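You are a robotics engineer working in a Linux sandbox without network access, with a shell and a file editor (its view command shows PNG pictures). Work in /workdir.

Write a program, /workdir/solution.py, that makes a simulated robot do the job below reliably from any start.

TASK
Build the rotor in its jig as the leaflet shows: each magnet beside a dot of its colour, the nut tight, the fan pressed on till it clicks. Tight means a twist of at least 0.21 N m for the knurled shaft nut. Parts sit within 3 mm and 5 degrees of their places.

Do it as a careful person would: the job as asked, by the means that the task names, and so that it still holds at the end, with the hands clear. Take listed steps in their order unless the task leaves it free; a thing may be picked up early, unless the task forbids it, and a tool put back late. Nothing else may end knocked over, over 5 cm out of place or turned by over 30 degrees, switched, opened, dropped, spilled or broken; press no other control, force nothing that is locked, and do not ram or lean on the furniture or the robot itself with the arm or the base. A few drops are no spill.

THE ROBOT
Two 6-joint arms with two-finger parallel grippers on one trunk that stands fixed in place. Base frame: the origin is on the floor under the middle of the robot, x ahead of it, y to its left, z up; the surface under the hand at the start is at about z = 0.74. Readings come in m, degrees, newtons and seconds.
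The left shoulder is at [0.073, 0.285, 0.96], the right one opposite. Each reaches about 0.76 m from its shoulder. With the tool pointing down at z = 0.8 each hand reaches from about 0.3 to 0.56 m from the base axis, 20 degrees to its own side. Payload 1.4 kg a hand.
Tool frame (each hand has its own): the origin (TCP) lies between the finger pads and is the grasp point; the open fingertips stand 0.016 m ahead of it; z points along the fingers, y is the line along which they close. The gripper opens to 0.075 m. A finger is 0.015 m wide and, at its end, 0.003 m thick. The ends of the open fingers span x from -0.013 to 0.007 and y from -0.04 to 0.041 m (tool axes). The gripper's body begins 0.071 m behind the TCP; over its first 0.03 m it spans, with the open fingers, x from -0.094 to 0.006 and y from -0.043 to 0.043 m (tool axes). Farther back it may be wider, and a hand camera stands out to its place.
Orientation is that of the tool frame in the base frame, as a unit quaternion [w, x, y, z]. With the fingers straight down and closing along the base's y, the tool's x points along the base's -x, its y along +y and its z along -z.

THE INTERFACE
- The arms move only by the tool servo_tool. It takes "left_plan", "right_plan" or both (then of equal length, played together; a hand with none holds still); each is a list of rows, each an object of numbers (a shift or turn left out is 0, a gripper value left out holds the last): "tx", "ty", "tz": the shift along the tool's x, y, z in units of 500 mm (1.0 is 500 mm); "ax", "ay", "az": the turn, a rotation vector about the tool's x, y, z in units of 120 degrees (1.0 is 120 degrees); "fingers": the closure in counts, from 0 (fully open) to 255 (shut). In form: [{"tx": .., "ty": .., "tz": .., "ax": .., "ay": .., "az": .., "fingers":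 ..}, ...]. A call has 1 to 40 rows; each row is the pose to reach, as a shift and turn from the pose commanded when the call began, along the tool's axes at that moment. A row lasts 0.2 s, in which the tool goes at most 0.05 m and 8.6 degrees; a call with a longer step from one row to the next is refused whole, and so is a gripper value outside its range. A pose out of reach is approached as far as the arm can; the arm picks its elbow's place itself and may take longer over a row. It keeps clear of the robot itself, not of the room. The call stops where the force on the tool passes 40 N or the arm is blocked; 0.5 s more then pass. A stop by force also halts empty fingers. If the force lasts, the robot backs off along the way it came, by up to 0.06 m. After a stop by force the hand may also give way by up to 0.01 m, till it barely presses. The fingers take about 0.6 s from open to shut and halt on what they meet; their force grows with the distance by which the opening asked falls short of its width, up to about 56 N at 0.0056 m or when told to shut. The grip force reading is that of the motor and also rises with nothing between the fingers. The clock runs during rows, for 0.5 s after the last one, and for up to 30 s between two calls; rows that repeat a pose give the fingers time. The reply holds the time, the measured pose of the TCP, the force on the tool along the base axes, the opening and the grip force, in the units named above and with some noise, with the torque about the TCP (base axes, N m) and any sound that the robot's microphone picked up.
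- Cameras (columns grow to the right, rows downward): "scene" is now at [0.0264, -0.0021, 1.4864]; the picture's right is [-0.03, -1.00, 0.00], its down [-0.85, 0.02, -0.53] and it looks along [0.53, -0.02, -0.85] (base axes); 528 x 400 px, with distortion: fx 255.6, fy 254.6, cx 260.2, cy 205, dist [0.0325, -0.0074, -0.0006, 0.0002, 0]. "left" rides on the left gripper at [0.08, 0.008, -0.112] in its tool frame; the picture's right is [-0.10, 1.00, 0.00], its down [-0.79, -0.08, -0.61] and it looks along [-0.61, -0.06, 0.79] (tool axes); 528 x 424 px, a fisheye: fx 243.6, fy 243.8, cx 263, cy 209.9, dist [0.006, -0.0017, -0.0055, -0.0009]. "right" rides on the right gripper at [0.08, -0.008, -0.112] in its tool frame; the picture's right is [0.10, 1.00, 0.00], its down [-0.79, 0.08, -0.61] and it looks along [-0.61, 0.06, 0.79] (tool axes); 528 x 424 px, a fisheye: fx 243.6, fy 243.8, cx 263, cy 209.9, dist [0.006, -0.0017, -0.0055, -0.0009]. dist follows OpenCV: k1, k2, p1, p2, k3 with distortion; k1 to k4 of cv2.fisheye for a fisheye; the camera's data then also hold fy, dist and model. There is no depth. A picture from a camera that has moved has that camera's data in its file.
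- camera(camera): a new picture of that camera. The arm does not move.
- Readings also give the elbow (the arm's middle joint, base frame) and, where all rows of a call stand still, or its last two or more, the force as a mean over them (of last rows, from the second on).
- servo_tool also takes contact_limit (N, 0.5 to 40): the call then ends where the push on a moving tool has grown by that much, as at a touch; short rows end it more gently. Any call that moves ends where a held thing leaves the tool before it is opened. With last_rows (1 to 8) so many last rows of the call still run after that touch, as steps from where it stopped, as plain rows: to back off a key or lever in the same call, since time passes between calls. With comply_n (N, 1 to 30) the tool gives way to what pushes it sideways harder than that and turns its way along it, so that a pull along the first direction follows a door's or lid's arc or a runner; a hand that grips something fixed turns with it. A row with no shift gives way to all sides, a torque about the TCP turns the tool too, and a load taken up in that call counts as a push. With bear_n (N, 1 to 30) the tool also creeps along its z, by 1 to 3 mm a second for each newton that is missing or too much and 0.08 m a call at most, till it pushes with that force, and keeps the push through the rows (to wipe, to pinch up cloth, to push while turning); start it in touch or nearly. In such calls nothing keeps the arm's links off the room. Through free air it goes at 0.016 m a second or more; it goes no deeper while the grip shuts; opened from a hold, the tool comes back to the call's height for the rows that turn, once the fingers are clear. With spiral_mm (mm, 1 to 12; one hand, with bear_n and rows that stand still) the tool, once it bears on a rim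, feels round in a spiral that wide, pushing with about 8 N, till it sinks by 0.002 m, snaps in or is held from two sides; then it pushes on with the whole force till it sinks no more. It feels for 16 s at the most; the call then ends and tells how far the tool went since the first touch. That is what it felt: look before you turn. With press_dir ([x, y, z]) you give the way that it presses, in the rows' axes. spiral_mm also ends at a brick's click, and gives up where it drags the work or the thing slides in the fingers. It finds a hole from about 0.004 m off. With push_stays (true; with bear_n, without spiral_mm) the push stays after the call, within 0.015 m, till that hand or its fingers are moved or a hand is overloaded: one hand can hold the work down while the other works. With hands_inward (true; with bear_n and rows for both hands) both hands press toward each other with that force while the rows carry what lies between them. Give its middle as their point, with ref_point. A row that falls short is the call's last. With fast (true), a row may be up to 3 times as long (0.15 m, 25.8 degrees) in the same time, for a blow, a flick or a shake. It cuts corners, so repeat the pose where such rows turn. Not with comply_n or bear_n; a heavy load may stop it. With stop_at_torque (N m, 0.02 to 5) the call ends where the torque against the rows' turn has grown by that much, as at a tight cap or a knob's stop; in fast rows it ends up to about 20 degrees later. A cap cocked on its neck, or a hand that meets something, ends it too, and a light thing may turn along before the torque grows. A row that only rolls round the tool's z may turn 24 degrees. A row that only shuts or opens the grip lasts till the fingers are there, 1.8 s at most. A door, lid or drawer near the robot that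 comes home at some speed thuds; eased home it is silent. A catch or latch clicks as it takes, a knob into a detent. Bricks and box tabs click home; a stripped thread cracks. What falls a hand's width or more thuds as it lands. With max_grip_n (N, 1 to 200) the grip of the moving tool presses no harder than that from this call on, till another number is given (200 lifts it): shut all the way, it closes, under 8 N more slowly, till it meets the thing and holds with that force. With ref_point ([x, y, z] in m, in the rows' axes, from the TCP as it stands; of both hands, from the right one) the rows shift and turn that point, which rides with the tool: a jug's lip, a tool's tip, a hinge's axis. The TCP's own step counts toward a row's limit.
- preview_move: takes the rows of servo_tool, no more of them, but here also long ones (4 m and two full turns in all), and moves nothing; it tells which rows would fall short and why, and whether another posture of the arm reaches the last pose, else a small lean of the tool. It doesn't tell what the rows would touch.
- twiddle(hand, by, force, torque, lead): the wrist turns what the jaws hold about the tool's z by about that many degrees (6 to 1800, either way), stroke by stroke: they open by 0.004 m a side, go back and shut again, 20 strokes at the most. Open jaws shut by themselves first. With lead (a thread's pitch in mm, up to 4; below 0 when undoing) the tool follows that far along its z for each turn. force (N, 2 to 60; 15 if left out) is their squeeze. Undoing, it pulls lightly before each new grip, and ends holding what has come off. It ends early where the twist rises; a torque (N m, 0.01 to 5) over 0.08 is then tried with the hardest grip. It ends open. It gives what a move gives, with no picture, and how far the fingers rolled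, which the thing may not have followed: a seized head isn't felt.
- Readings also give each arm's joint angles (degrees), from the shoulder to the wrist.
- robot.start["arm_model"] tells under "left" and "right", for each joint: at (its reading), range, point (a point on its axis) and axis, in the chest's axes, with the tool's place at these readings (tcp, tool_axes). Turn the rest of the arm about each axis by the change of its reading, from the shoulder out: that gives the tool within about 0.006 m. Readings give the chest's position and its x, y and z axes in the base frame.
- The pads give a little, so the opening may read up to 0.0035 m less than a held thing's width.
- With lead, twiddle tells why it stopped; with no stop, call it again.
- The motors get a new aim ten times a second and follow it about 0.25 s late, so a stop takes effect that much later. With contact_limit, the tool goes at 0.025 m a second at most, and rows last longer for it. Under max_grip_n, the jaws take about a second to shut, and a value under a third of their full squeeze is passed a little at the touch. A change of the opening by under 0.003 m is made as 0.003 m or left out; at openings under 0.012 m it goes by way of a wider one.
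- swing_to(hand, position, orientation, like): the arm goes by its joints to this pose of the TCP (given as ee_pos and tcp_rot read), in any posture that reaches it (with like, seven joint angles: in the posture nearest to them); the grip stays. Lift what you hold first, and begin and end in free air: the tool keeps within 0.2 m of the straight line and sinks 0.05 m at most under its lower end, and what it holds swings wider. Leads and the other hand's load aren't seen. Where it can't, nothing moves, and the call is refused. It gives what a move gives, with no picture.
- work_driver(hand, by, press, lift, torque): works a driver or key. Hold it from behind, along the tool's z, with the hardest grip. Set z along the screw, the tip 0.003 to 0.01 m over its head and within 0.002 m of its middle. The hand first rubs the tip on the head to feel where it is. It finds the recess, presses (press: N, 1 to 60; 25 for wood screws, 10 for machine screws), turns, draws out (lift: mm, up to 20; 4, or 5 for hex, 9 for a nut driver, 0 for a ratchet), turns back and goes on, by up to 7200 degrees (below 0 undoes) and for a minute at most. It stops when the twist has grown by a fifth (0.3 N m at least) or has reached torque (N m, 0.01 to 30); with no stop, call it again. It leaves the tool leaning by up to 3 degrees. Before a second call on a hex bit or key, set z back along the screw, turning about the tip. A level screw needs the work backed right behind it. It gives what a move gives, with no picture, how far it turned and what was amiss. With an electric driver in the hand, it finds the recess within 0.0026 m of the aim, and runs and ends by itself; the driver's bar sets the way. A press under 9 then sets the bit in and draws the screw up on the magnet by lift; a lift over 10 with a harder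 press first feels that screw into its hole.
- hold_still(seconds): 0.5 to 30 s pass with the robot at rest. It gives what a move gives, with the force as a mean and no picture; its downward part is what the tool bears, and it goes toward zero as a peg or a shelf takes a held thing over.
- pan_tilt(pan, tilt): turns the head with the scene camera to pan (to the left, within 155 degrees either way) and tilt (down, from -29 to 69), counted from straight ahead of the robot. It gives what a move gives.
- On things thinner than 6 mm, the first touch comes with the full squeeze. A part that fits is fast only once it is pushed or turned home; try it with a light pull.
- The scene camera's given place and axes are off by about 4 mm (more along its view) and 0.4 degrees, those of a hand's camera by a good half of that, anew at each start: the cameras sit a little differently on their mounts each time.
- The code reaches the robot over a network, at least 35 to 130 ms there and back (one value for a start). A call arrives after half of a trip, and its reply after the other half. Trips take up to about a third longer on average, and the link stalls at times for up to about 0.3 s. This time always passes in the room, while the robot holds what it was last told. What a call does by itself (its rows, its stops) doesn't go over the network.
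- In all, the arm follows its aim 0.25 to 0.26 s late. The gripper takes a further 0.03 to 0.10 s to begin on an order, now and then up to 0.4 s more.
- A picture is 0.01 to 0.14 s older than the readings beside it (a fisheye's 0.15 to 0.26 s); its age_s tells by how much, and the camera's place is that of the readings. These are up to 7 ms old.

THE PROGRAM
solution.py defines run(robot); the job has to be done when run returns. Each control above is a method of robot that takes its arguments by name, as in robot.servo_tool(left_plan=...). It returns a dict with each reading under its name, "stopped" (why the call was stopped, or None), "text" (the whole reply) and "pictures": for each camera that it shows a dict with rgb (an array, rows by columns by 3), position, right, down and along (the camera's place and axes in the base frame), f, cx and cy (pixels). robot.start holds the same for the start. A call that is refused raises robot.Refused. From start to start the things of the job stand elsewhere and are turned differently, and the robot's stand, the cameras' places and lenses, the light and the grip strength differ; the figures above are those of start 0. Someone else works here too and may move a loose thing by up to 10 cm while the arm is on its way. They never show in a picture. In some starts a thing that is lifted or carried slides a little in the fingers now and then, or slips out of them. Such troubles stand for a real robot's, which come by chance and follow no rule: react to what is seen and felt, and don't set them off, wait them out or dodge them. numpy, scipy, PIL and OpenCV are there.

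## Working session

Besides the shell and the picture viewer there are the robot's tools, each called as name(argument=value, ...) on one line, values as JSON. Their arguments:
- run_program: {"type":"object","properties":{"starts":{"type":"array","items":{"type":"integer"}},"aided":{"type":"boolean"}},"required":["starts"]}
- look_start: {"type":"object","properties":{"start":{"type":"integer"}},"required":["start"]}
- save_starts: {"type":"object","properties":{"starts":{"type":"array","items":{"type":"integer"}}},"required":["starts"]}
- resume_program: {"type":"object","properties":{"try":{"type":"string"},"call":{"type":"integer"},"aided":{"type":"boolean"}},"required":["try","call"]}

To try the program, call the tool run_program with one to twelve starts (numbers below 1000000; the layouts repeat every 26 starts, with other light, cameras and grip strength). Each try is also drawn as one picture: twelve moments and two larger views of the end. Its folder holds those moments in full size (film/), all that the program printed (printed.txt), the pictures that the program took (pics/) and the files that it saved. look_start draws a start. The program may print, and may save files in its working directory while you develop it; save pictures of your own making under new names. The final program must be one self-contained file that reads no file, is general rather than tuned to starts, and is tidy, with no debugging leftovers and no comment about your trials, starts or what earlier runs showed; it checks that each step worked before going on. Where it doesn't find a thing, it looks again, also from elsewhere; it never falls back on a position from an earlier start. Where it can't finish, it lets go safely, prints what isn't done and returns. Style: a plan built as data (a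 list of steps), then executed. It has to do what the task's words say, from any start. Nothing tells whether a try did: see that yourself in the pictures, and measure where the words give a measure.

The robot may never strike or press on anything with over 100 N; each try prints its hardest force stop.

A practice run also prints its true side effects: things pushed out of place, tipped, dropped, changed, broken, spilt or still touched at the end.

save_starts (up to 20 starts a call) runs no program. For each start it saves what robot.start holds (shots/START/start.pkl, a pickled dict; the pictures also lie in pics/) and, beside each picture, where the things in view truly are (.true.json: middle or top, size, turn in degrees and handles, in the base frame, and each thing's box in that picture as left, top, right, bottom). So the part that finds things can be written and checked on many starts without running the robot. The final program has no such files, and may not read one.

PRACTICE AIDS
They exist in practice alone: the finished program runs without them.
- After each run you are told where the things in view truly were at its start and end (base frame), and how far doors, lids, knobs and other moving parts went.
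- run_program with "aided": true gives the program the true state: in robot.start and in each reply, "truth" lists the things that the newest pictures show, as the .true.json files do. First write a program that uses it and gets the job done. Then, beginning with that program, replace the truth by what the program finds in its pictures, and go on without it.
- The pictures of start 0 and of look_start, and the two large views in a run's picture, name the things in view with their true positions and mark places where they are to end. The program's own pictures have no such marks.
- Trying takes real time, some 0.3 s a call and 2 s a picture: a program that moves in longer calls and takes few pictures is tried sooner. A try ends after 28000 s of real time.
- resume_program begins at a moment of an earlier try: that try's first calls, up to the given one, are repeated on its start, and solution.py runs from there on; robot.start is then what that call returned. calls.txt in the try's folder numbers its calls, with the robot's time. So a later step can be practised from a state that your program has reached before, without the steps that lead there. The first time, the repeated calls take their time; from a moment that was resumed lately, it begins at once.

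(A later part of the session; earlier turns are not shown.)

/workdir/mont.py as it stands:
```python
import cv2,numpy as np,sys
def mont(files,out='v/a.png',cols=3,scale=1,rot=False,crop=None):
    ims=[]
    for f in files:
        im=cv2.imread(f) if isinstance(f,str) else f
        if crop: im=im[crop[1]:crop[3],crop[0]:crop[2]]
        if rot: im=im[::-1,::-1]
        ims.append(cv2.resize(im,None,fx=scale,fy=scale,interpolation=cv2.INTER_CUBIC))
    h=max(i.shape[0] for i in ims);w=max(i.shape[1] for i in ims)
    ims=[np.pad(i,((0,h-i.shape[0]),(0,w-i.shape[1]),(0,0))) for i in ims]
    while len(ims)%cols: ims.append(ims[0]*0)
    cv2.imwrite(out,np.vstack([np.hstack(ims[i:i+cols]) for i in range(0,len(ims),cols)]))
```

```bash
cd /workdir && cat src/e_arm.py src/f_plan.py
```

```text
# ---------------------------------------------------------------- driving the arms

OPEN = 75 * MM
FRICTION = DEG * np.array([0.04, 0.28, 0.13, 0.5, 0.45, 0.37])
STIFFNESS = np.array([400, 400, 400, 14, 14, 14])
WEIGHT = {"shaft": 1.6, "core": 3.8, "ring": 0.9, "nut": 0.4}
MOST_BIAS = spread(4, 4, 4, 1, 1, 1)


class Trouble(Exception):
    """A step didn't go as it should."""


class Rig:
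    """The robot, with its latest readings and what has been learnt from them."""

    def __init__(self, robot):
        self.robot, self.world, self.state, self.snapped = robot, World(), {}, False
        self.take(robot.start)
        self.arms = {hand: Arm(self, hand) for hand in HANDS}

    def take(self, reply):
        self.state.update(reply)
        self.snapped |= any(line.startswith("heard") and ("snap" in line or "click" in line)
                            for line in reply.get("text", "").splitlines())
        for hand in HANDS:
            self.world.note(hand, self.reading(hand))
            self.world.width[hand] = self.state[hand + "_width"]

    def reading(self, hand):
        w, x, y, z = self.state[hand + "_tcp_rot"]
        return pose(self.state[hand + "_ee_pos"], Rotation.from_quat([x, y, z, w]).as_matrix())

    def call(self, control, **arguments):
        try:
            reply = getattr(self.robot, control)(**arguments)
        except self.robot.Refused as refusal:
            raise Trouble(f"{control} was refused: {refusal}") from None
        self.take(reply)
        return reply

    def picture(self, camera):
        time.sleep(0.5)
        return Picture(self.call("camera", camera=camera)["pictures"][camera])


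class Arm:
    """Poses given to an arm are true ones; only its aim is counted as the readings are."""

    def __init__(self, rig, hand):
        self.rig, self.world, self.hand = rig, rig.world, hand
        self.aim, self.aim_known, self.bias = rig.reading(hand), False, np.zeros(6)
        self.held, self.held_width = None, 0.0

    @property
    def tool(self):
        return self.world.tool(self.hand)

    @property
    def width(self):
        return self.world.width[self.hand]

    def send(self, aims, width=None, **options):
        """Play a list of aims, in steps and calls as long as servo_tool takes them."""
        steps = []
        for last, aim in zip([self.aim] + aims, aims):
            steps += along(last, aim, 45 * MM, 8 * DEG)
        for part in np.array_split(steps, len(steps) // 20 + 1):
            rows = []
            for step in inverse(self.aim) @ part:
                values = np.r_[step[:3, 3] / 0.5, Rotation.from_matrix(step[:3, :3]).as_rotvec() / (120 * DEG)]
                rows.append(dict(zip(("tx", "ty", "tz", "ax", "ay", "az"), values.tolist())))
                if width is not None:
                    rows[-1]["fingers"] = int(np.clip(round(255 * (1 - width / OPEN)), 0, 255))
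            stopped = self.rig.call("servo_tool", **{self.hand + "_plan": rows}, **options)["stopped"]
            self.aim = part[-1]
            if stopped:
                for arm in self.rig.arms.values():
                    arm.aim, arm.aim_known = self.rig.reading(arm.hand), False
            if self.held and self.width < 0.6 * self.held_width:
                lost, self.held = self.held, None
                self.world.put(lost, upright(*self.world.pose(lost)[:2, 3], TABLE), spread(15, 15, 0.1, 0.1, 0.1, 3))
                raise Trouble(f"the {lost.kind} slipped out of the fingers")
            if stopped:
                raise Trouble(stopped)

    def grip(self, width, force=200):
        self.send([self.aim], width, max_grip_n=force)

    def find_aim(self):
        """After a stop the robot's own aim is not known: set it anew, where the arm stands."""
        if not self.aim_known:
            self.aim, self.aim_known = self.rig.reading(self.hand), True
            self.rig.call("swing_to", hand=self.hand, position=self.aim[:3, 3].tolist(),
                          orientation=self.rig.state[self.hand + "_tcp_rot"],
                          like=self.rig.state[self.hand + "_joint angles"])

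    def aim_for(self, q, way, push):
        """The aim that brings joints, moving that way, to q: they stop short, and give under a load or a push."""
        T, axes, points = forward(self.hand, q)
        weight = (WEIGHT.get(self.held.kind, 0) if self.held else 0) - push
        sag = weight * (np.cross(T[:3, 3] - points, UP) * axes).sum(1) / STIFFNESS
        slack = FRICTION * np.tanh(np.cbrt(4 * way / FRICTION))
        return nudged(forward(self.hand, q + sag + slack)[0], self.bias)

    def follow(self, goals, rest=2, push=0.0):
        """Take the tool through the goals, pushing down with a force at each, and rest for some rows."""
        self.find_aim()
        joints = [self.world.joints[self.hand]] * 3
        joints += [joints_for(self.hand, self.world.reading_for(self.hand, goal))[0] for goal in goals]
        aims = [self.aim_for(q, q - before, force)
                for before, q, force in zip(joints, joints[3:], np.broadcast_to(push, len(goals)))]
        self.send(aims + aims[-1:] * rest)

    def line(self, goal, step=12 * MM):
        self.follow(along(self.tool, goal, step, 5 * DEG))

    def travel(self, goal):
        """Go through free air, round whatever stands in the way."""
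        points = np.vstack([finger_cloud(self.width), BODY_CLOUD])
        if self.held:
            points = np.vstack([points, carry(self.held.base, cloud(self.held.shapes, 8 * MM))])
        self.bias *= np.exp(-np.linalg.norm(gap(self.tool, goal)[:3]) / 0.3)
        for corner in route(self.hand, self.tool, goal, points, self.world.standing()):
            self.follow(between(self.hand, self.tool, corner, 35 * MM, 7 * DEG), rest=0)

    def settle(self, goal, point, within, tries=8):
        """Bring the tool to goal, so that a point given in its axes is within (across, up, tilt) of its place."""
        for attempt in range(tries):
            miss, twist = carry(goal, point) - carry(self.tool, point), gap(self.tool, goal)[3:]
            off = np.array([np.linalg.norm(miss[:2]), abs(miss[2]), np.linalg.norm(twist)])
            if (off < np.multiply(within, 1 + 0.1 * attempt)).all():
                return
            self.line(goal)
            self.bias = np.clip(self.bias + 0.3 * gap(self.tool, goal), -MOST_BIAS, MOST_BIAS)

    def bear(self, rotation, pushes, shift=0.0):
        """Press down with the fingertips where they stand, with one force after the other, or drag them along."""
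        there = pose(carry(self.tool, TIP) - rotation @ TIP, rotation)
        self.follow([shifted(there, shift * share) for share in np.linspace(0, 1, len(pushes))], push=pushes)


# ---------------------------------------------------------------- choosing grips and ways

Grip = namedtuple("Grip", "tips width room force headings")
ANY_HEADING = DEG * np.arange(-180, 180, 5)
GRIPS = {   # height of the fingertips on the part, its width there, extra opening, squeeze in N, headings in its axes
    "shaft": [Grip(76 * MM, 12 * MM, 24 * MM, 45, ANY_HEADING)],
    "core": [Grip(12 * MM, 56 * MM, 19 * MM, 50, ANY_HEADING)],
    "ring": [Grip(5.5 * MM, 28 * MM, 18 * MM, 40, ANY_HEADING)],
    "nut": [Grip(4 * MM, 28 * MM, 16 * MM, 40, ANY_HEADING)],
    "fan": [Grip(3 * MM, 54 * MM, 18 * MM, 35, ANY_HEADING)],
    "red": [Grip(20 * MM, 16 * MM, 12 * MM, 50, (0, np.pi)), Grip(20 * MM, 5 * MM, 14 * MM, 50, (np.pi / 2, -np.pi / 2))],
}
GRIPS["blue"] = GRIPS["red"]
End = namedtuple("End", "poses rise opening")   # where a part may lie, how far it goes straight up, share of the opening
Hold = namedtuple("Hold", "cost hand grip tool picks")   # the tool's pose in the part's axes, the pose picked at each end
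NO_HOLD = Hold(np.inf, None, None, None, None)
PAD, TIP = np.array([0, 0, 9 * MM]), np.array([5.9 * MM, 0, 15.6 * MM])
PITCHES = DEG * np.r_[10:55:2.5, 55:71:5]
PARKED = {hand: pose([0.22, 0.5 * SIDE[hand], 0.98], pointing(45 * DEG * SIDE[hand], 10 * DEG)) for hand in HANDS}


def cloud(shapes, step):
    return np.vstack([shape.edges(np.ones(3), step)[:, :3] for shape in shapes])


FINGER_CLOUD = {side: np.vstack([cloud(FINGERS[side][:3], 4 * MM), cloud(FINGERS[side][3:], 11 * MM)])
                for side in FINGERS}
BODY_CLOUD = cloud(PALM + CAMERA_ARM, 12 * MM)


def finger_cloud(width):
    return np.vstack([points + [0, side * width / 2, 0] for side, points in FINGER_CLOUD.items()])


def distances(points, scene, far=25 * MM):
    """How near a cloud of points comes to each body of a scene."""
    out = np.full(len(scene), far)
    low, high = points.min(0), points.max(0)
    for k, (shapes, T) in enumerate(scene):
        for shape in shapes:
            middle = carry(T, shape.middle)
            if np.linalg.norm(middle - np.clip(middle, low, high)) < shape.bound + far:
                out[k] = min(out[k], shape.distance((points - T[:3, 3]) @ T[:3, :3]).min())
    return out


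def clearance(points, scene, far=25 * MM):
    return distances(points, scene, far).min(initial=far)


def gripping(grip, heading, pitch):
    """The tool's pose in the axes of an upright part that it grips."""
    R = pointing(heading, pitch)
    return pose(np.r_[-(R @ PAD)[:2], grip.tips - (R @ TIP)[2]], R)


def strain(hand, T):
    """The cost of working at the arm's limits."""
    ease = ease_of_reach(hand, T)
    return np.where(ease > 4, 60 / np.clip(ease, 4, 60) - 1, np.inf)


def crowding(T, width, scene):
    """The cost of the hand's nearness to things."""
    body = carry(T, BODY_CLOUD)
    room = np.r_[distances(carry(T, finger_cloud(width)), scene), distances(body, scene) - 3 * MM,
                 body[:, 2].min() - TABLE]
    return np.inf if room.min() < 0.5 * MM else 12 * np.exp(-room / (3 * MM)).sum()


def best_hold(ends, grips, scene, hands=HANDS):
    """The easiest hold on a part that serves at each of ends."""
    options = []
    for grip in grips:
        tools = np.array([gripping(grip, heading, pitch) for heading in grip.headings for pitch in PITCHES])
        for hand in hands:
            cost, picks = np.tile(((PITCHES / DEG - 27) / 15) ** 2, len(grip.headings)), []
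            for end in ends:
                T = np.array(end.poses)[:, None] @ tools
                strains = np.maximum(strain(hand, T), strain(hand, shifted(T, UP * end.rise)))
                cost, picks = cost + strains.min(0), picks + [strains.argmin(0)]
            options += [Hold(cost[i], hand, grip, tools[i], [pick[i] for pick in picks])
                        for i in np.flatnonzero(cost < np.inf)]
    best = NO_HOLD
    for hold in sorted(options, key=lambda option: option.cost):
        cost = hold.cost
        for end, pick in zip(ends, hold.picks):
            if cost < best.cost:
                cost += crowding(end.poses[pick] @ hold.tool, hold.grip.width + end.opening * hold.grip.room, scene)
        best = min(best, hold._replace(cost=cost), key=lambda option: option.cost)
    return best


def best_swing(T, grip):
    """The hand, pitch and falling headings of the longest easy stroke round an upright part."""
    options = []
    for hand in HANDS:
        out = T[:3, 3] - SHOULDER[hand]
        headings = np.arctan2(out[1], out[0]) + DEG * np.linspace(52, -52, 17)
        for pitch in DEG * np.arange(25, 46, 5):
            ease = ease_of_reach(hand, pose(T[:3, 3]) @ [gripping(grip, heading, pitch) for heading in headings])
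            worth = np.minimum(ease[ease > 10], 20).sum() - abs(pitch / DEG - 30)
            options.append((worth, hand, pitch, headings[ease > 10]))
    return max(options, key=lambda option: option[0])[1:]


def along(start, goal, step, angle):
    """Poses from start, left out, to goal, along a straight line."""
    whole = gap(start, goal)
    count = int(max(np.linalg.norm(whole[:3]) / step, np.linalg.norm(whole[3:]) / angle)) + 1
    return [nudged(start, whole * (i + 1) / count) for i in range(count)]


def between(hand, start, goal, step, angle):
    """Poses from start, left out, to goal, along a straight line of the joints."""
    q0, q1 = joints_for(hand, start)[0], joints_for(hand, goal)[0]
    poses = np.array([forward(hand, q0 + (q1 - q0) * share)[0] for share in np.linspace(0, 1, 7)])
    legs = np.array([gap(a, b) for a, b in zip(poses, poses[1:])])
    count = 6 * max(np.linalg.norm(legs[:, :3], axis=1).max() / step, np.linalg.norm(legs[:, 3:], axis=1).max() / angle)
    return [forward(hand, q0 + (q1 - q0) * share)[0] for share in np.linspace(0, 1, int(count) + 2)[1:]]


def inward(hand, T):
    """The level direction from a pose toward a shoulder."""
    return unit((SHOULDER[hand] - T[:3, 3]) * [1, 1, 0])


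def lifted(hand, T, height):
    """T raised to a height, and drawn toward the shoulder as far as the arm needs for it."""
    choices = [shifted(T, UP * max(height - T[2, 3], 0) + inward(hand, T) * far) for far in np.arange(0, 0.25, 0.01)]
    return max(choices, key=lambda choice: min(ease_of_reach(hand, choice), 12))


def backed(tool, far):
    return shifted(tool, far * unit(UP * 0.4 - tool[:3, 2]))


def level_axes(tool):
    """A level pose at the finger pads, with y along the line on which they close."""
    return upright(*carry(tool, PAD), np.arctan2(-tool[0, 1], tool[1, 1]))


def route(hand, start, goal, points, scene):
    """The corners of a low way for the hand's cloud of points that keeps clear of a scene."""
    def room(T):
        cloud_there = carry(T, points)
        return min(clearance(cloud_there, scene), cloud_there[:, 2].min() - TABLE)

    def tightness(corners):
        worst = 0.0
        for a, b in zip([start] + corners, corners):
            for T in between(hand, a, b, 12 * MM, 5 * DEG):
                needed = min(own + 0.25 * np.linalg.norm(T[:3, 3] - end[:3, 3]) for end, own in ends)
                worst = max(worst, min(needed, 22 * MM) - room(T))
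        return worst

    ends = [(T, min(room(T), 8 * MM) - 2 * MM) for T in (start, goal)]
    ways = [[goal]] + [[lifted(hand, T, height) for T in (start, goal) if T[2, 3] < height] + [goal]
                       for height in np.arange(0.82, 1.05, 0.03)]
    tried = []
    for corners in ways:
        tried.append((tightness(corners), corners))
        if tried[-1][0] <= 0:
            break
    return min(tried, key=lambda way: way[0])[1]
```

```bash
cd /workdir && cat src/g_bench.py src/h_hands.py
```

```text
# ---------------------------------------------------------------- looking at the bench

KEYED, MAGNETS = ("shaft", "core"), ("red", "blue")
FOUND = spread(15, 15, 0.1, 0.1, 0.1, 5)
RESTING = spread(1.5, 1.5, 0.1, 0.1, 0.1, 2)
WOBBLE = spread(0, 0, 0.03, 0.25, 0.25, 0.3)
SLIP = spread(0.1, 0.05, 0.1, 0.1, 0.25, 0.3)
ABOVE, ASIDE = (15 * DEG, 40 * MM, 160 * MM), (25 * DEG, -55 * MM, 140 * MM)   # the tool's pitch, lead and height
LOOKOUTS = {hand: [pose([x, y * SIDE[hand], z], pointing(heading * DEG * SIDE[hand], pitch * DEG))
                   for x, y, z, heading, pitch in ((0.36, 0.16, 0.97, -15, 10), (0.48, 0.12, 0.93, -30, 25),
                                                   (0.5, 0.33, 0.95, 0, 15))] for hand in HANDS}


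class Bench:
    """Keeps track of where everything is."""

    def __init__(self, robot):
        self.rig = Rig(robot)
        self.world, self.arms = self.rig.world, self.rig.arms
        self.part, self.magnets, self.dots, self.rotor, self.picture = {}, [], [], None, None

    def look(self, hand, slips=(1,), **options):
        """Take a picture and learn from it; a held part may have shifted in the fingers since the last."""
        self.picture, arm = self.rig.picture(hand), self.arms[hand]
        if self.rotor:
            self.world.doubt(self.rotor, WOBBLE, self.world.pose(self.part["jig"]) @ pose(UP * 27 * MM))
        for slip in slips:
            if arm.held:
                self.world.doubt(arm.held, slip * SLIP, level_axes(arm.tool))
            shares = self.world.observe(hand, self.picture, **options)
            if not arm.held or shares.get(arm.held, 0) > FAIR_SHARE:
                break
        return shares

    def sees(self, hand, thing):
        return self.look(hand).get(thing, 0) > FAIR_SHARE

    def parked(self, hand):
        return np.linalg.norm(gap(self.arms[hand].tool, PARKED[hand])[:3]) < 50 * MM

    def park(self, but=None):
        for hand in HANDS:
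            if hand != but and not self.parked(hand):
                self.arms[hand].travel(PARKED[hand])

    def survey(self):
        """Find everything with the head's camera, then learn each arm's errors from its own camera."""
        for thing in list(self.world.things):
            self.world.remove(thing)
        for arm in self.arms.values():
            arm.line(shifted(arm.tool, UP * max(0.97 - arm.tool[2, 3], 0)), 30 * MM)
        self.park()
        self.rig.call("pan_tilt", pan=0, tilt=55)
        picture = self.rig.picture("scene")
        view = self.world.view("scene", picture)
        self.world.add("leaflet", view.leaflet(), RESTING)
        for kinds in (("holder", "jig", "stand"), ("fan", "core", "shaft", "ring", "nut")):
            view.blank(self.world.standing())
            for kind, (_, T) in view.find(kinds).items():
                self.part[kind] = self.world.add(kind, upright(*BENCH[1], TABLE) if T is None else T, FOUND)
                self.part[kind].shapes = LOOKS[kind][0]
        self.world.observe("scene", picture)
        for hand, arm in self.arms.items():
            self.park(but=hand)
            for lookout in LOOKOUTS[hand][:2]:
                arm.travel(lookout)
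                self.look(hand, fingers=True)

    def inspect(self, thing, stance=ABOVE, slant=0.0):
        """Look at a thing from near by; gives the view, if it is there."""
        pitch, lead, height = stance
        centre, options = self.world.pose(thing)[:3, 3], []
        for hand in HANDS:
            out = centre - SHOULDER[hand]
            heading = np.arctan2(out[1], out[0]) + slant
            wish = pose([*centre[:2] + polar(lead, heading), TABLE + height], pointing(heading, pitch))
            goal = lifted(hand, wish, centre[2] + 120 * MM if lead > 0 else 0)
            cost = np.linalg.norm(gap(wish, goal)[:2]) + 0.1 * np.linalg.norm(out) + 0.025 * self.parked(hand)
            options.append((cost, hand, goal))
        _, hand, goal = min(options, key=lambda option: option[0])
        self.park(but=hand)
        if self.arms[hand].width < OPEN - 8 * MM:
            self.arms[hand].grip(OPEN)
        self.arms[hand].travel(goal)
        return self.world.view(hand, self.picture) if self.sees(hand, thing) else None

    def overviews(self):
        """Views of the bench from one place after another."""
        self.park()
        yield self.world.view("scene", self.rig.picture("scene"))
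        for hand, arm in self.arms.items():
            for lookout in LOOKOUTS[hand]:
                self.park(but=hand)
                arm.travel(lookout)
                self.look(hand)
                yield self.world.view(hand, self.picture)

    def locate(self, thing):
        """Look at a thing from near by, and seek it all over the bench if it has gone; gives the view."""
        thing.shapes = LOOKS[thing.kind][0]
        self.world.doubt(thing, RESTING)
        view, overviews = self.inspect(thing), self.overviews()
        while not view:
            overview = next(overviews, None)
            if not overview:
                raise Trouble(f"the {thing.kind} can't be found")
            overview.blank([body for body in self.world.scene() if body[0] is not thing.shapes])
            likeness, T = overview.find([thing.kind])[thing.kind]
            if likeness > 0.4:
                self.world.put(thing, T, FOUND)
                view = self.inspect(thing)
        if thing.kind in KEYED:
            self.read_mark(thing, view)
        return view

    def read_mark(self, thing, view):
        """Find how a shaft or core is turned, from its white mark, and the colours of the core's dots."""
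        shapes = core_shapes(["purple"] * 6) if thing.kind == "core" else SHAPES["shaft"]
        yaws = DEG * np.arange(-180, 180, 4)
        for slant in (50 * DEG, -50 * DEG, None):
            at = self.world.pose(thing)[:3, 3]
            misfit = view.choose([[(shapes, upright(*at, yaw))] for yaw in yaws], view.window(shapes, pose(at), 0))
            best = yaws[misfit.argmin()]
            rival = misfit[np.abs(wrap(yaws - best)) > 14 * DEG].min()
            if rival - misfit.min() > 0.1 * (np.median(misfit) - misfit.min()) + 1 or not slant:
                break
            view = self.inspect(thing, slant=slant) or view
        T = upright(*at, best)
        if thing.kind == "core":
            dots = carry(T, np.array([[*polar(DOT_RADIUS, angle), 32] for angle in SLOTS]) * MM)
            self.dots = ["red" if redness > 0 else "blue" for redness in view.redness(dots)]
            shapes = core_shapes(self.dots)
        thing.shapes = shapes
        self.world.put(thing, T, spread(0.7, 0.7, 0.2, 0.3, 0.3, 3))

    def read_magnets(self):
        """See which pockets of the holder still have a magnet, and of which colour."""
        holder = self.part["holder"]
        while self.magnets:
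            self.world.remove(self.magnets.pop())
        view = self.locate(holder)
        holder.shapes = SHAPES["holder"]
        for x, y in POCKETS:
            T = self.world.pose(holder) @ upright(x * MM, y * MM, POCKET_FLOOR, np.pi / 2)
            redness = np.median(view.redness(carry(T, np.outer([20, 24, 28], UP) * MM)))
            if abs(redness) > 0.55:
                kind = "red" if redness > 0 else "blue"
                self.magnets.append(self.world.add(kind, T, spread(0.7, 0.7, 0.1, 0.7, 0.7, 2)))


# ---------------------------------------------------------------- moving parts about

# A part may go to any of several like frames on a carrier. Heights of its foot over the frame: where it meets
# the work, where it is let go and where it comes to rest. The fingers then open by a share of their room.
Place = namedtuple("Place", "carrier frames entry free rest opening")
ANY_YAW = [upright(0, 0, 0, yaw) for yaw in DEG * np.arange(-180, 180, 15)]
SEARCH = [(0, 0, 0), (0, 0, 0), (-1.3, 0, 0), (1.3, 0, 0), (0, 1.2, 4), (0, -1.2, -4), (-2.8, 0, 0), (2.8, 0, 0),
          (0, 0, 9), (0, 0, -9)]   # mm along and across the hand's heading, and degrees of twist
EASY_HOLD = 9


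class Handler(Bench):
    """Picks parts up and puts them in places."""

    def at(self, place, height, frame=0):
        base = self.world.pose(place.carrier) if place.carrier else pose(UP * TABLE)
        return base @ place.frames[frame] @ pose(UP * height)

    def end(self, place):
        poses = [self.at(place, place.free, frame) for frame in range(len(place.frames))]
        return End(poses, place.entry + 12 * MM - place.free, place.opening)

    def offset(self, thing, place):
        """A thing's pose, counted from a place."""
        return inverse(self.at(place, 0)) @ self.world.pose(thing)

    def rise(self, thing):
        """How far a part has to go straight up to come clear of everything."""
        points, scene = carry(self.world.pose(thing), cloud(thing.shapes, 3 * MM)), self.world.standing(thing)
        return next((up for up in MM * np.arange(20, 100, 5) if clearance(points + UP * up, scene) > 8 * MM), 100 * MM)

    def hold_for(self, thing, end):
        here = End([self.world.pose(thing)], self.rise(thing), 1)
        return best_hold([here, end], GRIPS[thing.kind], self.world.standing(thing))

    def stopovers(self, thing):
        """Places where a part can be set down, each with a cost: free spots on the bench, and the shaft's stand."""
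        scene = self.world.standing(thing)
        grid = [np.array([x, y, TABLE]) for x in np.arange(0.33, 0.61, 0.03) for y in np.arange(-0.39, 0.4, 0.03)]
        free = [spot for spot in grid if clearance(spot[None] + UP * 3 * MM, scene, 70 * MM) > 60 * MM]
        places = [(0, Place(self.part["stand"], ANY_YAW, 28 * MM, 12 * MM, 6 * MM, 1))] if thing.kind == "shaft" else []
        for y in (0, 0.14, -0.14, 0.28, -0.28):
            spot = min(free, key=lambda spot: np.hypot(spot[0] - 0.42, spot[1] - y)) - UP * TABLE
            places.append((20 * (thing.kind == "shaft"), Place(None, [shifted(T, spot) for T in ANY_YAW], 0, -MM, 0, 1)))
        return places

    def bring(self, thing, place):
        """Move a part to its place; where no one grip serves, set it down on the way or draw it nearer."""
        for _ in range(4):
            cost, hold, stop = self.best_way(thing, place)
            if cost == np.inf:
                self.drag(thing)
            else:
                arm = self.pick(thing, hold)
                self.set_down(arm, stop._replace(frames=[stop.frames[hold.picks[1]]]), hold.grip)
                if stop is place:
                    return
            self.locate(thing)
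        raise Trouble(f"no grip on the {thing.kind} serves")

    def best_way(self, thing, place):
        """The cost, the first hold and the first stop of the easiest way of a part to its place."""
        hold = self.hold_for(thing, self.end(place))
        ways = [(hold.cost, hold, place)]
        for cost, stop in self.stopovers(thing) if hold.cost > EASY_HOLD else []:
            for frames in [[frame] for frame in stop.frames] if thing.kind in KEYED + MAGNETS else [stop.frames]:
                there = stop._replace(frames=frames)
                first = self.hold_for(thing, self.end(there))
                if EASY_HOLD + cost + first.cost < min(way[0] for way in ways):
                    second = best_hold([self.end(there), self.end(place)], GRIPS[thing.kind], self.world.standing(thing))
                    ways.append((EASY_HOLD + cost + first.cost + min(second.cost, 60), first, there))
        return min(ways, key=lambda way: way[0])

    def approach(self, arm, thing, tool, width):
        """Bring the opened hand to a pose that is given in a thing's axes."""
        self.park(but=arm.hand)
        arm.grip(width)
        arm.travel(backed(self.world.pose(thing) @ tool, 55 * MM))
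        for height in (4 * MM, 0, None):
            if not self.sees(arm.hand, thing):
                raise Trouble(f"the {thing.kind} isn't where it was")
            if height:
                arm.line(shifted(self.world.pose(thing) @ tool, UP * height))
            elif height == 0:
                arm.settle(self.world.pose(thing) @ tool, PAD, (0.9 * MM, 0.9 * MM, 0.8 * DEG))

    def pick(self, thing, hold):
        arm = self.arms[hold.hand]
        self.approach(arm, thing, hold.tool, hold.grip.width + hold.grip.room)
        arm.grip(0, hold.grip.force)
        if abs(arm.width - hold.grip.width + 1.2 * MM) > 2.5 * MM:
            raise Trouble(f"the grip missed the {thing.kind}")
        self.attach(arm, thing)
        self.lift(arm)
        return arm

    def attach(self, arm, thing):
        """The closing fingers centre a part and square it to their pads."""
        tool, T = arm.tool, self.world.pose(thing)
        across, pads = tool[:3, 1], level_axes(tool)
        height = pads[2, 3] - T[2, 3]
        middle, up = carry(T, UP * height), unit(T[:3, 2] - across * (T[:3, 2] @ across))
        front = T[:3, 0]
        if thing.kind in MAGNETS:
            front = max((across, -across, np.cross(across, up), np.cross(up, across)), key=lambda way: way @ front)
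        front = unit(front - up * (front @ up))
        T = pose(middle - across * ((middle - tool[:3, 3]) @ across) - up * height, np.c_[front, np.cross(up, front), up])
        self.world.put(thing, T, spread(0.6, 0.3, 0.8, 0.4, 0.7, 0.5 if thing.kind in MAGNETS else 2), arm.hand, pads)
        arm.held, arm.held_width = thing, arm.width

    def lift(self, arm):
        arm.line(shifted(arm.tool, UP * self.rise(arm.held)), 6 * MM)

    def tool_for(self, arm, place, height, dodge=(0, 0, 0)):
        """The tool's pose with the held part at a height over a place, but shifted and twisted by dodge."""
        part = self.at(place, height) @ upright(0, 0, 0, dodge[2] * DEG)
        tool = part @ inverse(arm.held.base)
        return shifted(tool, level_axes(tool)[:3, :2] @ dodge[:2] * MM)

    def set_down(self, arm, place, grip):
        arm.travel(self.tool_for(arm, place, place.entry + 12 * MM))
        self.lower(arm, place, self.enter(arm, place))
        self.release(arm, grip.width + place.opening * grip.room)

    def line_up(self, arm, place, dodge):
        """Look and correct till the held part hangs just over its place."""
        for _ in range(5):
            self.look(arm.hand, slips=(1, 15, 45))
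            before = arm.tool
            arm.settle(self.tool_for(arm, place, place.entry + 3 * MM, dodge), arm.held.base[:3, 3],
                       (0.7 * MM, 1.3 * MM, 1.2 * DEG))
            if np.linalg.norm(gap(before, arm.tool)[:3]) < 2 * MM:
                break

    def feel(self, arm, place, height, dodge):
        """Move the held part toward a height, though it may be in touch, and see where it has got to."""
        arm.line(self.tool_for(arm, place, height, dodge), 2.5 * MM)
        self.world.loosen(self.world.play[arm.hand], PLAY)
        self.look(arm.hand, slips=(2,))
        return self.offset(arm.held, place)[:3, 3]

    def enter(self, arm, place):
        """Peck at the work till the held part goes on or in; gives the twist with which it did."""
        for dodge in SEARCH:
            self.line_up(arm, place, dodge)
            if place.entry == place.rest:
                return 0
            x, y, z = self.feel(arm, place, place.entry - 4 * MM, dodge)
            if z < place.entry - 1.5 * MM or np.hypot(x, y) < 2 * MM + np.hypot(*dodge[:2]) * MM:
                if self.feel(arm, place, place.entry - 9 * MM, dodge)[2] < place.entry - 4.5 * MM:
                    return dodge[2]
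            arm.line(self.tool_for(arm, place, place.entry + 6 * MM), 4 * MM)
        raise Trouble(f"the {arm.held.kind} won't go on")

    def lower(self, arm, place, twist):
        """Let the held part down, twisting it where it binds."""
        height = self.offset(arm.held, place)[2, 3]
        while height > place.free + 2 * MM:
            for more in (0, 2, -2) if arm.held.kind in MAGNETS else (0, 4, -4, 9, -9, 15, -15):
                now = self.feel(arm, place, max(height - 10 * MM, place.free - 2 * MM), (0, 0, twist + more))[2]
                if now < max(height - 3 * MM, place.free + 2 * MM):
                    height, twist = now, twist + more
                    break
            else:
                return

    def release(self, arm, opening):
        """Take the strain off the arm, open the fingers and draw back."""
        thing = arm.held
        arm.line(arm.tool)
        arm.held = None
        self.world.put(thing, self.world.pose(thing), spread(1, 1, 4, 1, 1, 2))
        arm.grip(opening)
        arm.line(backed(arm.tool, 50 * MM), 8 * MM)

    def tips_on(self, thing, point, width, hands=HANDS):
        """The easiest hold that has the fingertips, width apart, just over a point in a thing's axes."""
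        end = End([self.world.pose(thing) @ pose(point)], 5 * MM, 0)
        hold = best_hold([end], [Grip(1.5 * MM, width, 0, 0, ANY_HEADING)], self.world.standing(thing), hands)
        return hold._replace(tool=pose(point) @ hold.tool) if hold.hand else hold

    def press(self, thing, hold, pushes, shift=None):
        """Press on a thing with the fingertips, ever harder till it snaps; or press and draw it along by shift."""
        if not hold.hand:
            raise Trouble(f"the {thing.kind} is out of reach")
        arm, last = self.arms[hold.hand], 0
        self.approach(arm, thing, hold.tool, hold.grip.width)
        rotation = arm.tool[:3, :3]
        for push in pushes:
            arm.bear(rotation, np.linspace(last, push, 4))
            last = push
            if self.rig.snapped:
                break
        if shift is not None:
            arm.bear(rotation, np.full(12, last), shift)
        arm.bear(rotation, np.linspace(last, 0, 4))
        arm.line(backed(arm.tool, 50 * MM), 6 * MM)

    def drag(self, thing):
        """Slide a part that is too far away to grip toward an arm, with the fingertips on its top."""
        T, top = self.world.pose(thing), max((s for s in thing.shapes if not s.paint), key=lambda s: s.middle[2])
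        points, scene, options = carry(T, cloud(thing.shapes, 4 * MM)), self.world.standing(thing), []
        for hand in HANDS:
            way = max((turn(UP * angle * DEG) @ inward(hand, T) * 55 * MM for angle in (0, 20, -20, 40, -40)),
                      key=lambda way: min(clearance(points + way * share, scene, 15 * MM) for share in (0.5, 1)))
            point = 0.65 * top.radius * unit(way) @ T[:3, :3] + UP * top.high
            options.append((self.tips_on(thing, point, 0, [hand]), way))
        hold, way = min(options, key=lambda option: option[0].cost)
        self.press(thing, hold, (4, 8), way)
        self.world.put(thing, shifted(T, way), FOUND)

    def let_go(self):
        """After a mishap: set down what is held, and draw the hands back."""
        for hand, arm in self.arms.items():
            if arm.held:
                self.lift(arm)
                tool, scene = inverse(arm.held.base), self.world.standing()
                grip = Grip(0, arm.width, min(16 * MM, OPEN - arm.width), 0, ())

                def effort(option):
                    T = self.at(option[1], option[1].free) @ tool
                    return option[0] + strain(hand, T) + crowding(T, grip.width + grip.room, scene)

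                places = [(cost, place._replace(frames=[frame]))
                          for cost, place in self.stopovers(arm.held) for frame in place.frames]
                self.set_down(arm, min(places, key=effort)[1], grip)
            elif not self.parked(hand):
                arm.grip(min(arm.width + 12 * MM, OPEN))
                arm.line(lifted(hand, backed(arm.tool, 20 * MM), min(arm.tool[2, 3] + 50 * MM, 0.95)), 8 * MM)
```

```bash
cd /workdir && cat src/i_job.py && cat devtail.py && cat build.sh && cat sv.py && cat dev.py && ls
```

```text
# ---------------------------------------------------------------- the job

SEATS = {   # mm over the bench at which a part's foot meets the work, is let go and comes to rest
    "shaft": (37.5, 22, 17), "core": (129.5, 60, 55), "magnet": (87, 72, 55), "ring": (129.5, 90, 87),
    "nut": (129.5, 112, 107), "fan": (129.5, 120, 115),
}
NUT_HOME, FAN_HOME = 100 * MM, 112 * MM
TIGHT = 0.21


class Job(Handler):
    """Each step of the job, and the check that goes with it."""

    twist = 0.0

    def place_of(self, kind):
        frames = [np.eye(4)] if kind in KEYED else ANY_YAW
        return Place(self.rotor or self.part["jig"], frames, *np.array(SEATS[kind]) * MM, 1)

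    def join(self, thing, height):
        """From now on count a part as one with the rotor."""
        T = self.world.pose(thing) @ pose(-UP * height)
        self.world.remove(thing)
        self.rotor = self.rotor or self.world.add("rotor", T, RESTING)
        self.rotor.shapes = self.rotor.shapes + [shape.raised(height) for shape in thing.shapes]
        if thing.kind in KEYED:
            self.world.put(self.rotor, pose([*T[:2, 3], TABLE], T[:3, :3]), spread(0.7, 0.7, 0.3, 0.7, 0.7, 1.5))

    def rests_at(self, kind, height, within):
        """Look from the side whether a part sits on the work at a height."""
        thing, place = self.part[kind], self.place_of(kind)
        before = self.world.pose(thing)
        self.world.put(thing, self.at(place, height), spread(0.7, 0.7, 2.5, 0.7, 0.7, 3))
        if not self.inspect(thing, ASIDE):
            self.world.put(thing, before, spread(2, 2, 4, 1, 1, 3))
            return False
        return self.offset(thing, place)[2, 3] < height + within

    def surveyed(self):
        return bool(self.inspect(self.part["jig"]))

    def mount(self, kind):
        self.rig.snapped = False
        self.locate(self.part[kind])
        self.bring(self.part[kind], self.place_of(kind))

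    def mounted(self, kind):
        rest = self.place_of(kind).rest
        there = self.rests_at(kind, rest, 2.5 * MM)
        if there and kind not in ("nut", "fan"):
            self.join(self.part[kind], rest)
        return there

    def slot_place(self, slot):
        frames = [upright(*polar(SLOT_RADIUS * MM, SLOTS[slot]), 0, SLOTS[slot] + flip) for flip in (0, np.pi)]
        return Place(self.rotor, frames, *np.array(SEATS["magnet"]) * MM, 0.5)

    def insert(self, slot):
        """Put a magnet of the colour of the slot's dot into it: the handiest in the holder, else a stray one."""
        place, colour = self.slot_place(slot), self.dots[slot]
        self.read_magnets()
        if all(magnet.kind != colour for magnet in self.magnets):
            self.magnets.append(self.world.add(colour, upright(0.42, 0, TABLE), FOUND))
            self.locate(self.magnets[-1])
        magnet = min((magnet for magnet in self.magnets if magnet.kind == colour),
                     key=lambda magnet: self.hold_for(magnet, self.end(place)).cost)
        self.bring(magnet, place)
        self.magnets.remove(magnet)
        self.world.remove(magnet)

    def stands_out(self, slot):
        """How far the magnet stands out of a slot; None if there is none."""
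        place, colour = self.slot_place(slot), self.dots[slot]
        view = self.inspect(self.rotor, (20 * DEG, -25 * MM, 150 * MM))
        if not view:
            raise Trouble("the rotor can't be seen")
        flush = ([slot_shape(slot, colour).raised(place.rest)], self.world.pose(self.rotor))
        heights, scene = MM * np.array([0, 3, 6, 10, 14, 18, 23, 28]), self.world.scene()
        scenes = [scene + [flush, (SHAPES[colour], self.at(place, place.rest + height))] for height in heights]
        misfit = view.choose([scene] + scenes, view.window(SHAPES[colour], self.at(place, place.entry - 2 * MM), 2))
        return [None, *heights][misfit.argmin()]

    def inserted(self, slot):
        """Look whether the slot is filled, and push down a magnet that has stuck."""
        place = self.slot_place(slot)
        for _ in range(4):
            height = self.stands_out(slot)
            if not height:
                break
            top = place.frames[0][:3, 3] + UP * (place.entry + height)
            self.press(self.rotor, self.tips_on(self.rotor, top, 0), (4, 4, 6, 8))
        if height == 0:
            self.rotor.shapes = self.rotor.shapes + [slot_shape(slot, self.dots[slot]).raised(place.rest)]
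        return height == 0

    def stroke(self, arm, goals, parts):
        """Swing the hand through goals; gives the torque about the vertical after each part of the way."""
        torques = []
        for part in np.array_split(goals, parts):
            arm.follow(part)
            torques.append(self.rig.state[arm.hand + "_torque"][2])
        return np.array(torques)

    def tighten(self):
        """Run the nut down stroke by stroke, till the hardest grip slips on it."""
        nut, grip, place = self.part["nut"], GRIPS["nut"][0]._replace(tips=4.7 * MM), self.place_of("nut")
        hand, pitch, headings = best_swing(self.world.pose(nut), grip)
        arm, tools = self.arms[hand], np.array([gripping(grip, heading, pitch) for heading in headings])

        def arc():
            return pose(self.world.pose(nut)[:3, 3]) @ tools

        self.approach(arm, nut, inverse(self.world.pose(nut)) @ arc()[0], grip.width + grip.room)
        idle, twists = self.stroke(arm, arc()[1:], 4), []
        for _ in range(40):
            arm.follow(arc()[::-1])
            self.world.doubt(nut, spread(0.3, 0.3, 0.7, 0.3, 0.3, 0))
            self.look(hand)
            arm.settle(arc()[0], PAD, (1.3 * MM, 1.1 * MM, 2 * DEG), tries=4)
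            arm.grip(0)
            if abs(arm.width - grip.width + 1.2 * MM) > 2.5 * MM:
                raise Trouble("the grip missed the nut")
            parts = 4 if twists or self.offset(nut, place)[2, 3] < NUT_HOME + 0.5 * MM else 1
            twist = np.mean(self.stroke(arm, arc()[1:], parts) - idle[-parts:])
            arm.grip(grip.width + grip.room)
            twists = twists + [twist] if twist > 0.6 * TIGHT else []
            if sum(twist > TIGHT for twist in twists[1:]) >= 2 or len(twists) > 6:
                break
        self.twist = max(twists[1:], default=0.0)
        arm.line(backed(arm.tool, 50 * MM), 8 * MM)

    def tightened(self):
        done = self.rests_at("nut", NUT_HOME, 2 * MM) and self.twist >= TIGHT
        if done:
            self.join(self.part["nut"], NUT_HOME)
        return done

    def press_fan(self):
        fan = self.part["fan"]
        self.press(fan, self.tips_on(fan, UP * 15 * MM, 16 * MM), (6, 12, 18, 24, 30, 33))

    def fan_pressed(self):
        return self.rests_at("fan", FAN_HOME, 2.5 * MM) and self.rig.snapped

    def hands_clear(self):
        return all(self.parked(hand) for hand in HANDS)

    def attempt(self, step):
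        """Do a step till its check passes, and put things right after each mishap."""
        for _ in range(TRIES):
            for action in (step.do, step.check):
                try:
                    if action(self, *step.arguments) and action is step.check:
                        return True
                except Trouble as trouble:
                    print(f"{step.text}: {trouble}")
                    self.recover()
        return False

    def recover(self):
        for _ in range(3):
            try:
                return self.let_go()
            except Trouble as trouble:
                print(f"letting go: {trouble}")


TRIES = 5
Step = namedtuple("Step", "text do check arguments", defaults=[()])
PLAN = [
    Step("find the jig and the parts", Job.survey, Job.surveyed),
    Step("set the shaft into the jig", Job.mount, Job.mounted, ("shaft",)),
    Step("slide the core onto the shaft", Job.mount, Job.mounted, ("core",)),
    *(Step(f"put a magnet into slot {slot + 1}", Job.insert, Job.inserted, (slot,)) for slot in range(6)),
    Step("lay the end ring on", Job.mount, Job.mounted, ("ring",)),
    Step("set the nut on", Job.mount, Job.mounted, ("nut",)),
    Step("screw the nut tight", Job.tighten, Job.tightened),
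    Step("set the fan on", Job.mount, Job.mounted, ("fan",)),
    Step("press the fan home", Job.press_fan, Job.fan_pressed),
    Step("take the hands clear", Job.park, Job.hands_clear),
]


def run(robot):
    job = Job(robot)
    for number, step in enumerate(PLAN):
        if not job.attempt(step):
            job.attempt(PLAN[-1])
            print("Not done:", "; ".join(step.text for step in PLAN[number:-1]))
            return
    print(f"The rotor is built: the nut took {job.twist:.2f} N m and the fan clicked.")


# ======== development harness (not part of the final program)
import pickle, traceback, os, sys, types, io
np.set_printoptions(linewidth=200, precision=2, suppress=True)
def mmdeg(v): return np.asarray(v) * [1e3, 1e3, 1e3, 1 / DEG, 1 / DEG, 1 / DEG]
LOG = []; OUT = []; RESUME = None; STOP = 99
_print = print
def say(*a):
    s = ' '.join(str(x) for x in a); OUT.append(s)
def print(*a):
    say('!!', *a); _print('#%d' % now(), *a)
class Spy:
    def __init__(self, robot): self._r = robot; self.start = robot.start; self.Refused = robot.Refused; self.n = 0
    def __getattr__(self, name):
        def f(**k):
            r = getattr(self._r, name)(**k); self.n += 1
            e = {a: b for a, b in r.items() if a != 'pictures'}
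            if r.get('pictures'):
                e['pictures'] = {c: {**p, 'rgb': cv2.imencode('.png', p['rgb'], [cv2.IMWRITE_PNG_COMPRESSION, 1])[1]} for c, p in r['pictures'].items()}
            LOG.append(('call', self.n, name, k, e))
            if name != 'camera':
                extra = [l for l in r['text'].split('\n') if not l.startswith(('time:', 'left_', 'right_', 'chest', 'head pan', 'left joints allow', 'right joints allow', 'truth'))]
                h = 'left' if 'left_plan' in k else 'right'
                if r['stopped'] or extra or 'max_grip_n' in k or np.linalg.norm(r[h + '_force']) > 15:
                    say(' #%d' % self.n, name, h[0], k.get('max_grip_n', ''), 'F', r[h + '_force'], 'M', r[h + '_torque'], 'w %.1f' % (r[h + '_width'] * 1e3), 'g', r[h + '_gripper_force'], [x[:200] for x in extra])
            return r
        return f
def dump():
    pickle.dump(LOG, open('log.pkl', 'wb')); open('trace.txt', 'w').write('\n'.join(OUT) + '\n')
JOB = [None]
def now(): return JOB[0].rig.robot.n if JOB[0] else 0
def desc(T):
    return '(%.1f %.1f %.1f) tilt %.1f,%.1f yaw %.1f' % (*(T[:3, 3] - [0, 0, TABLE]) * 1e3, T[0, 2] / DEG, T[1, 2] / DEG, yaw_of(T) / DEG)
def wrapm(cls, name, post, pre=None):
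    f = getattr(cls, name)
    def g(self, *a, **k):
        n = now()
        if pre: pre(self, *a, **k)
        r = f(self, *a, **k)
        if post: post(self, r, n, *a, **k)
        return r
    setattr(cls, name, g)
_obs = World.observe
def observe(self, name, picture, **k):
    before = pickle.dumps(self); t = time.process_time()
    r = _obs(self, name, picture, **k)
    LOG.append(('obs', now(), name, k, before, pickle.dumps(self)))
    old = pickle.loads(before)
    if name != 'scene': old.note(name, picture.told @ inverse(MOUNT[name]))
    say(' #%d look %s' % (now(), name[0]), mmdeg(gap(old.tool(name), self.tool(name)))[:3].round(1) if name != 'scene' else '',
          ' '.join(f'{k.kind[:2]}{int(v*100)}' for k, v in r.items()),
          *['held %s %s' % (t.kind, mmdeg(gap(old.pose(o), old.tool(t.hand) @ t.base)).round(1)) for t, o in zip(self.things, old.things) if t.hand])
    return r
World.observe = observe
NAMES = {'shaft': 'collared', 'core': 'core', 'ring': 'ring', 'nut': 'nut', 'fan': 'fan', 'red': 'red m', 'blue': 'blue m', 'holder': 'magnet holder', 'stand': 'shaft holder'}
def truth(thing):
    job = JOB[0]; p = job.world.pose(thing)[:3, 3]
    T = [t for t in job.rig.state.get('truth') or [] if NAMES.get(thing.kind, '?') in t['name']]
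    if not T: return ''
    t = min(T, key=lambda t: np.linalg.norm(np.array(t['centre']) - p))
    return 'TRUE (%d %d %d) tilt %d yaw %d' % (t['centre'][0] * 1e3, t['centre'][1] * 1e3, round((t['foot_top_z'][0] - TABLE) * 1e3), t['tilt'], t['yaw'] + 90)
def hdesc(h, T=None): return '%s cost %.1f w%d pitch %.0f' % (h.hand, h.cost, h.grip.width * 1e3, np.arccos(-h.tool[2, 2]) / DEG) if h.hand else 'none'
wrapm(Arm, 'settle', lambda s, r, n, goal, point, within, **k: say(' #%d settle %d' % (now(), now() - n), ((carry(goal, point) - carry(s.tool, point)) * 1e3).round(1), 'bias', mmdeg(s.bias)[:3].round(1)))
wrapm(Arm, 'send', lambda s, r, n, aims, width=None, **k: LOG.append(('aim', now(), s.hand, aims[-1], s.rig.reading(s.hand), s.held and s.held.kind, len(aims))))
wrapm(Arm, 'bear', lambda s, r, n, rot, pushes, *a: say(' #%d bear' % now(), pushes[-1], 'F', s.rig.state[s.hand + '_force'], 'tip', ((carry(s.tool, TIP) - UP * TABLE) * 1e3).round(1)))
wrapm(Bench, 'locate', lambda s, r, n, t: say('located', t.kind, desc(s.world.pose(t)), truth(t), s.dots if t.kind == 'core' else ''))
wrapm(Bench, 'read_magnets', lambda s, r, n: say('magnets', [m.kind for m in s.magnets]))
wrapm(Handler, 'best_way', lambda s, r, n, t, p: say('way', t.kind, '%.1f' % r[0], hdesc(r[1]), 'direct' if r[2] is p else 'via ' + desc(s.at(r[2], 0))))
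wrapm(Handler, 'attach', lambda s, r, n, arm, t: say('attached', t.kind, desc(s.world.pose(t)), truth(t)))
wrapm(Handler, 'feel', lambda s, r, n, arm, p, h, d: say('   feel %.1f' % (h * 1e3), d, '->', (r * 1e3).round(1), 'F', s.rig.state[arm.hand + '_force'], truth(arm.held)))
wrapm(Job, 'rests_at', lambda s, r, n, kind, h, w: say('rests', kind, r, desc(shifted(s.offset(s.part[kind], s.place_of(kind)), UP * TABLE)), truth(s.part[kind])))
wrapm(Job, 'stands_out', lambda s, r, n, slot: say('stands out', slot, r))
wrapm(Job, 'stroke', lambda s, r, n, arm, g, parts: say('   stroke', r, 'nut z %.1f' % (s.offset(s.part['nut'], s.place_of('nut'))[2, 3] * 1e3), truth(s.part['nut'])))
def mark(job, tag=''):
    robot = job.rig.robot; job.rig.robot = None; pic = job.picture; job.picture = None; pics = job.rig.state.pop('pictures', None)
    LOG.append(('mark', robot.n, tag, pickle.dumps(job))); job.rig.robot = robot; job.picture = pic
wrapm(Bench, 'look', lambda s, r, n, *a, **k: mark(s, now()))
CLASSES = ('Job', 'Rig', 'World', 'Arm', 'Thing', 'Drum', 'Block', 'Hold', 'Grip', 'End', 'Place')
_m = types.ModuleType('sol'); _m.__dict__.update(globals()); sys.modules['sol'] = _m
for _c in CLASSES: globals()[_c].__module__ = 'sol'
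def begin(robot, run=None, tag=None):
    sys.modules['sol'] = _m
    robot = Spy(robot); LOG.append(('start', {k: v for k, v in robot.start.items() if k != 'pictures'}))
    if run:
        e = [e for e in pickle.load(open(f'/workdir/runs/{run}/log.pkl', 'rb')) if e[0] == 'mark' and e[2] == tag][-1]
        job = pickle.loads(e[3]); job.rig.robot = robot; robot.n = e[1]; job.rig.take(robot.start)
    else: job = Job(robot)
    JOB[0] = job
    return job
def steps(job, first=0, last=99):
    for number, step in list(enumerate(PLAN))[first:last]:
        mark(job, 'step%d' % number); say('==== step', number, step.text, 'call', now(), 't', job.rig.state['time'], 'real', time.strftime('%H:%M:%S'))
        if not job.attempt(step):
            job.attempt(PLAN[-1]); print('NOT DONE', step.text); return
    print('done, twist %.2f' % job.twist, 't', job.rig.state['time'])
def run(robot):
    try:
        job = begin(robot, *(RESUME[:2] if RESUME else ()))
        steps(job, RESUME[2] if RESUME else 0, STOP)
    except Exception: print(traceback.format_exc())
    dump()
#!/bin/sh
cd /workdir; cat src/*.py devtail.py "$@" > solution.py; python3 -m py_compile solution.py && wc -l solution.py
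# sv.py run n,n,.. [half] [scale] [raw|before|both] [focus kind]
from dev import *
run=findrun(sys.argv[1]);ns=[int(a) for a in sys.argv[2].split(',')]
half=int(sys.argv[3]) if len(sys.argv)>3 else 100;scale=int(sys.argv[4]) if len(sys.argv)>4 else 3
mode=sys.argv[5] if len(sys.argv)>5 else 'after';focus=sys.argv[6] if len(sys.argv)>6 else None
ims=[]
for n,name,k,pic,b,a in looks(run):
    if n not in ns: continue
    w=unp(b if mode=='before' else a)
    if name!='scene': w.note(name,pic.told@inverse(MOUNT[name]))
    v=w.view(name,pic)
    p=carry(w.pose([t for t in w.things if t.kind==focus][0]),np.array([0,0,.02])) if focus else carry(w.tool(name),np.array([0.01,0,.03])) if name!='scene' else w.things[2].base[:3,3]
    u=v.pixel(p)
    for m in (['raw','after'] if mode=='both' else [mode]):
        im=overlay(w.scene(),pic,v.camera,scale,bodies=[] if m=='raw' else None)
        im=cv2.getRectSubPix(im,(2*half*scale,2*half*scale),(int(u[0]*scale),int(u[1]*scale)))
        im=np.ascontiguousarray(im if name=='scene' else im[::-1,::-1]);cv2.putText(im,str(n),(5,20),0,.7,(0,255,255),2);ims.append(im)
mont(ims,'v/a.png',cols=min(len(ims),max(1,1500//(2*half*scale))))
import os
os.environ['OMP_NUM_THREADS']=os.environ['OPENBLAS_NUM_THREADS']='1'
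import glob,pickle
for f in sorted(glob.glob('/workdir/src/*.py')): exec(compile(open(f).read(),f,'exec'))
from mont import mont
np.set_printoptions(linewidth=200,precision=2,suppress=True)
def overlay(scene,pic,C,scale=3,bodies=None,spacing=3,gamma=.75):
    O=Outline(scene,pic,C,[k for k in range(len(scene)) if any(s.outline for s in scene[k][0])] if bodies is None else bodies,spacing)
    im=cv2.resize((255*(pic.rgb/255.)**gamma).astype(np.uint8)[...,::-1],None,fx=scale,fy=scale,interpolation=cv2.INTER_CUBIC)
    for u in pic.pixels(O.ray@C[:3,:3]): cv2.circle(im,(int(round((u[0]+.5)*scale-.5)),int(round((u[1]+.5)*scale-.5))),1 if scale>2 else 0,(255,0,255),-1)
    return im
def start(s): return pickle.load(open(f'/workdir/shots/{s}/start.pkl','rb'))
def readpose(st,h):
    q=st[h+'_tcp_rot'];return pose(st[h+'_ee_pos'],Rotation.from_quat(q[1:]+q[:1]).as_matrix())
KIND={'collared shaft':'shaft','slotted core':'core','brass end ring':'ring','knurled shaft nut':'nut','cooling fan':'fan','magnet holder':'holder','shaft holder':'stand','red magnet':'red','blue magnet':'blue'}
def truthposes(T):
    out=[]
    for t in T:
        k=KIND.get(t['name'])
        if k: out.append((k,upright(*t['centre'][:2],t['foot_top_z'][0],(t['yaw']+(0 if k=='holder' else 90))*DEG)))
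    return out
STAND={23:(.605,.19),6:(.655,.19),10:(.605,.24),14:(.555,.14)}
def layout(s):
    import truth
    L=truthposes(truth.things(s%26))
    if not any(k=='stand' for k,T in L): L.append(('stand',upright(*STAND[s%26],TABLE)))
    S=[T for k,T in L if k=='stand'][0]
    return [('jig',upright(S[0,3]-.07,S[1,3]-.14,TABLE))]+L
def mmdeg(v): return np.asarray(v)*[1e3,1e3,1e3,1/DEG,1/DEG,1/DEG]
def show(w,name,pic,scale=3,**k):
    im=overlay(w.scene(),pic,w.camera(name,pic,w.mean)[0],scale,**k)
    return im if name=='scene' else im[::-1,::-1]
def load(run):
    L=pickle.load(open(f'/workdir/runs/{run}/log.pkl','rb'))
    return L
def unpack(p): return Picture({**p,'rgb':cv2.imdecode(p['rgb'],1)})
import sys,types,io
class U(pickle.Unpickler):
    def find_class(self,m,n): return globals()[n] if m=='sol' else super().find_class(m,n)
def unp(b): return U(io.BytesIO(b)).load()
def looks(run):
    "yield (n,name,options,picture,before,after)"
    pic=None
    for e in load(run):
        if e[0]=='call' and e[4].get('pictures'): pic=e[4]['pictures']
        if e[0]=='obs': yield e[1],e[2],e[3],unpack(pic[e[2]]),e[4],e[5]
def findrun(r):
    return os.path.basename(sorted(glob.glob(f'/workdir/runs/{r}*'))[0])
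__pycache__
anf.py
anf2.py
anf3.py
anf4.py
anf5.py
anf6.py
build.sh
cal1.pkl
cal1.py
cal2.pkl
cal2.py
cal3.py
cam.py
dev.py
devtail.py
fitdims.py
hid.py
ja.py
ja2.py
kin.py
kin2.py
lib0.py
mont.py
o1.txt
o2.txt
pics
plot.py
prof.py
reach.py
runs
seqs.pkl
shots
solution.py
src
src_old
start0
sv.py
t1.py
t10.py
t11.py
t12.py
t13.py
t14.py
t15.py
t16.py
t17.py
t18.py
t19.py
t2.py
t20.py
t21.py
t3.py
t4.py
t5.py
t6.py
t7.py
t8.py
t9.py
tab.py
truth.py
v
vis.py
x1.py
x2.py
x3.py
x4.py
x5.py
x6.py
x7.py
x8.py
x9.py
```

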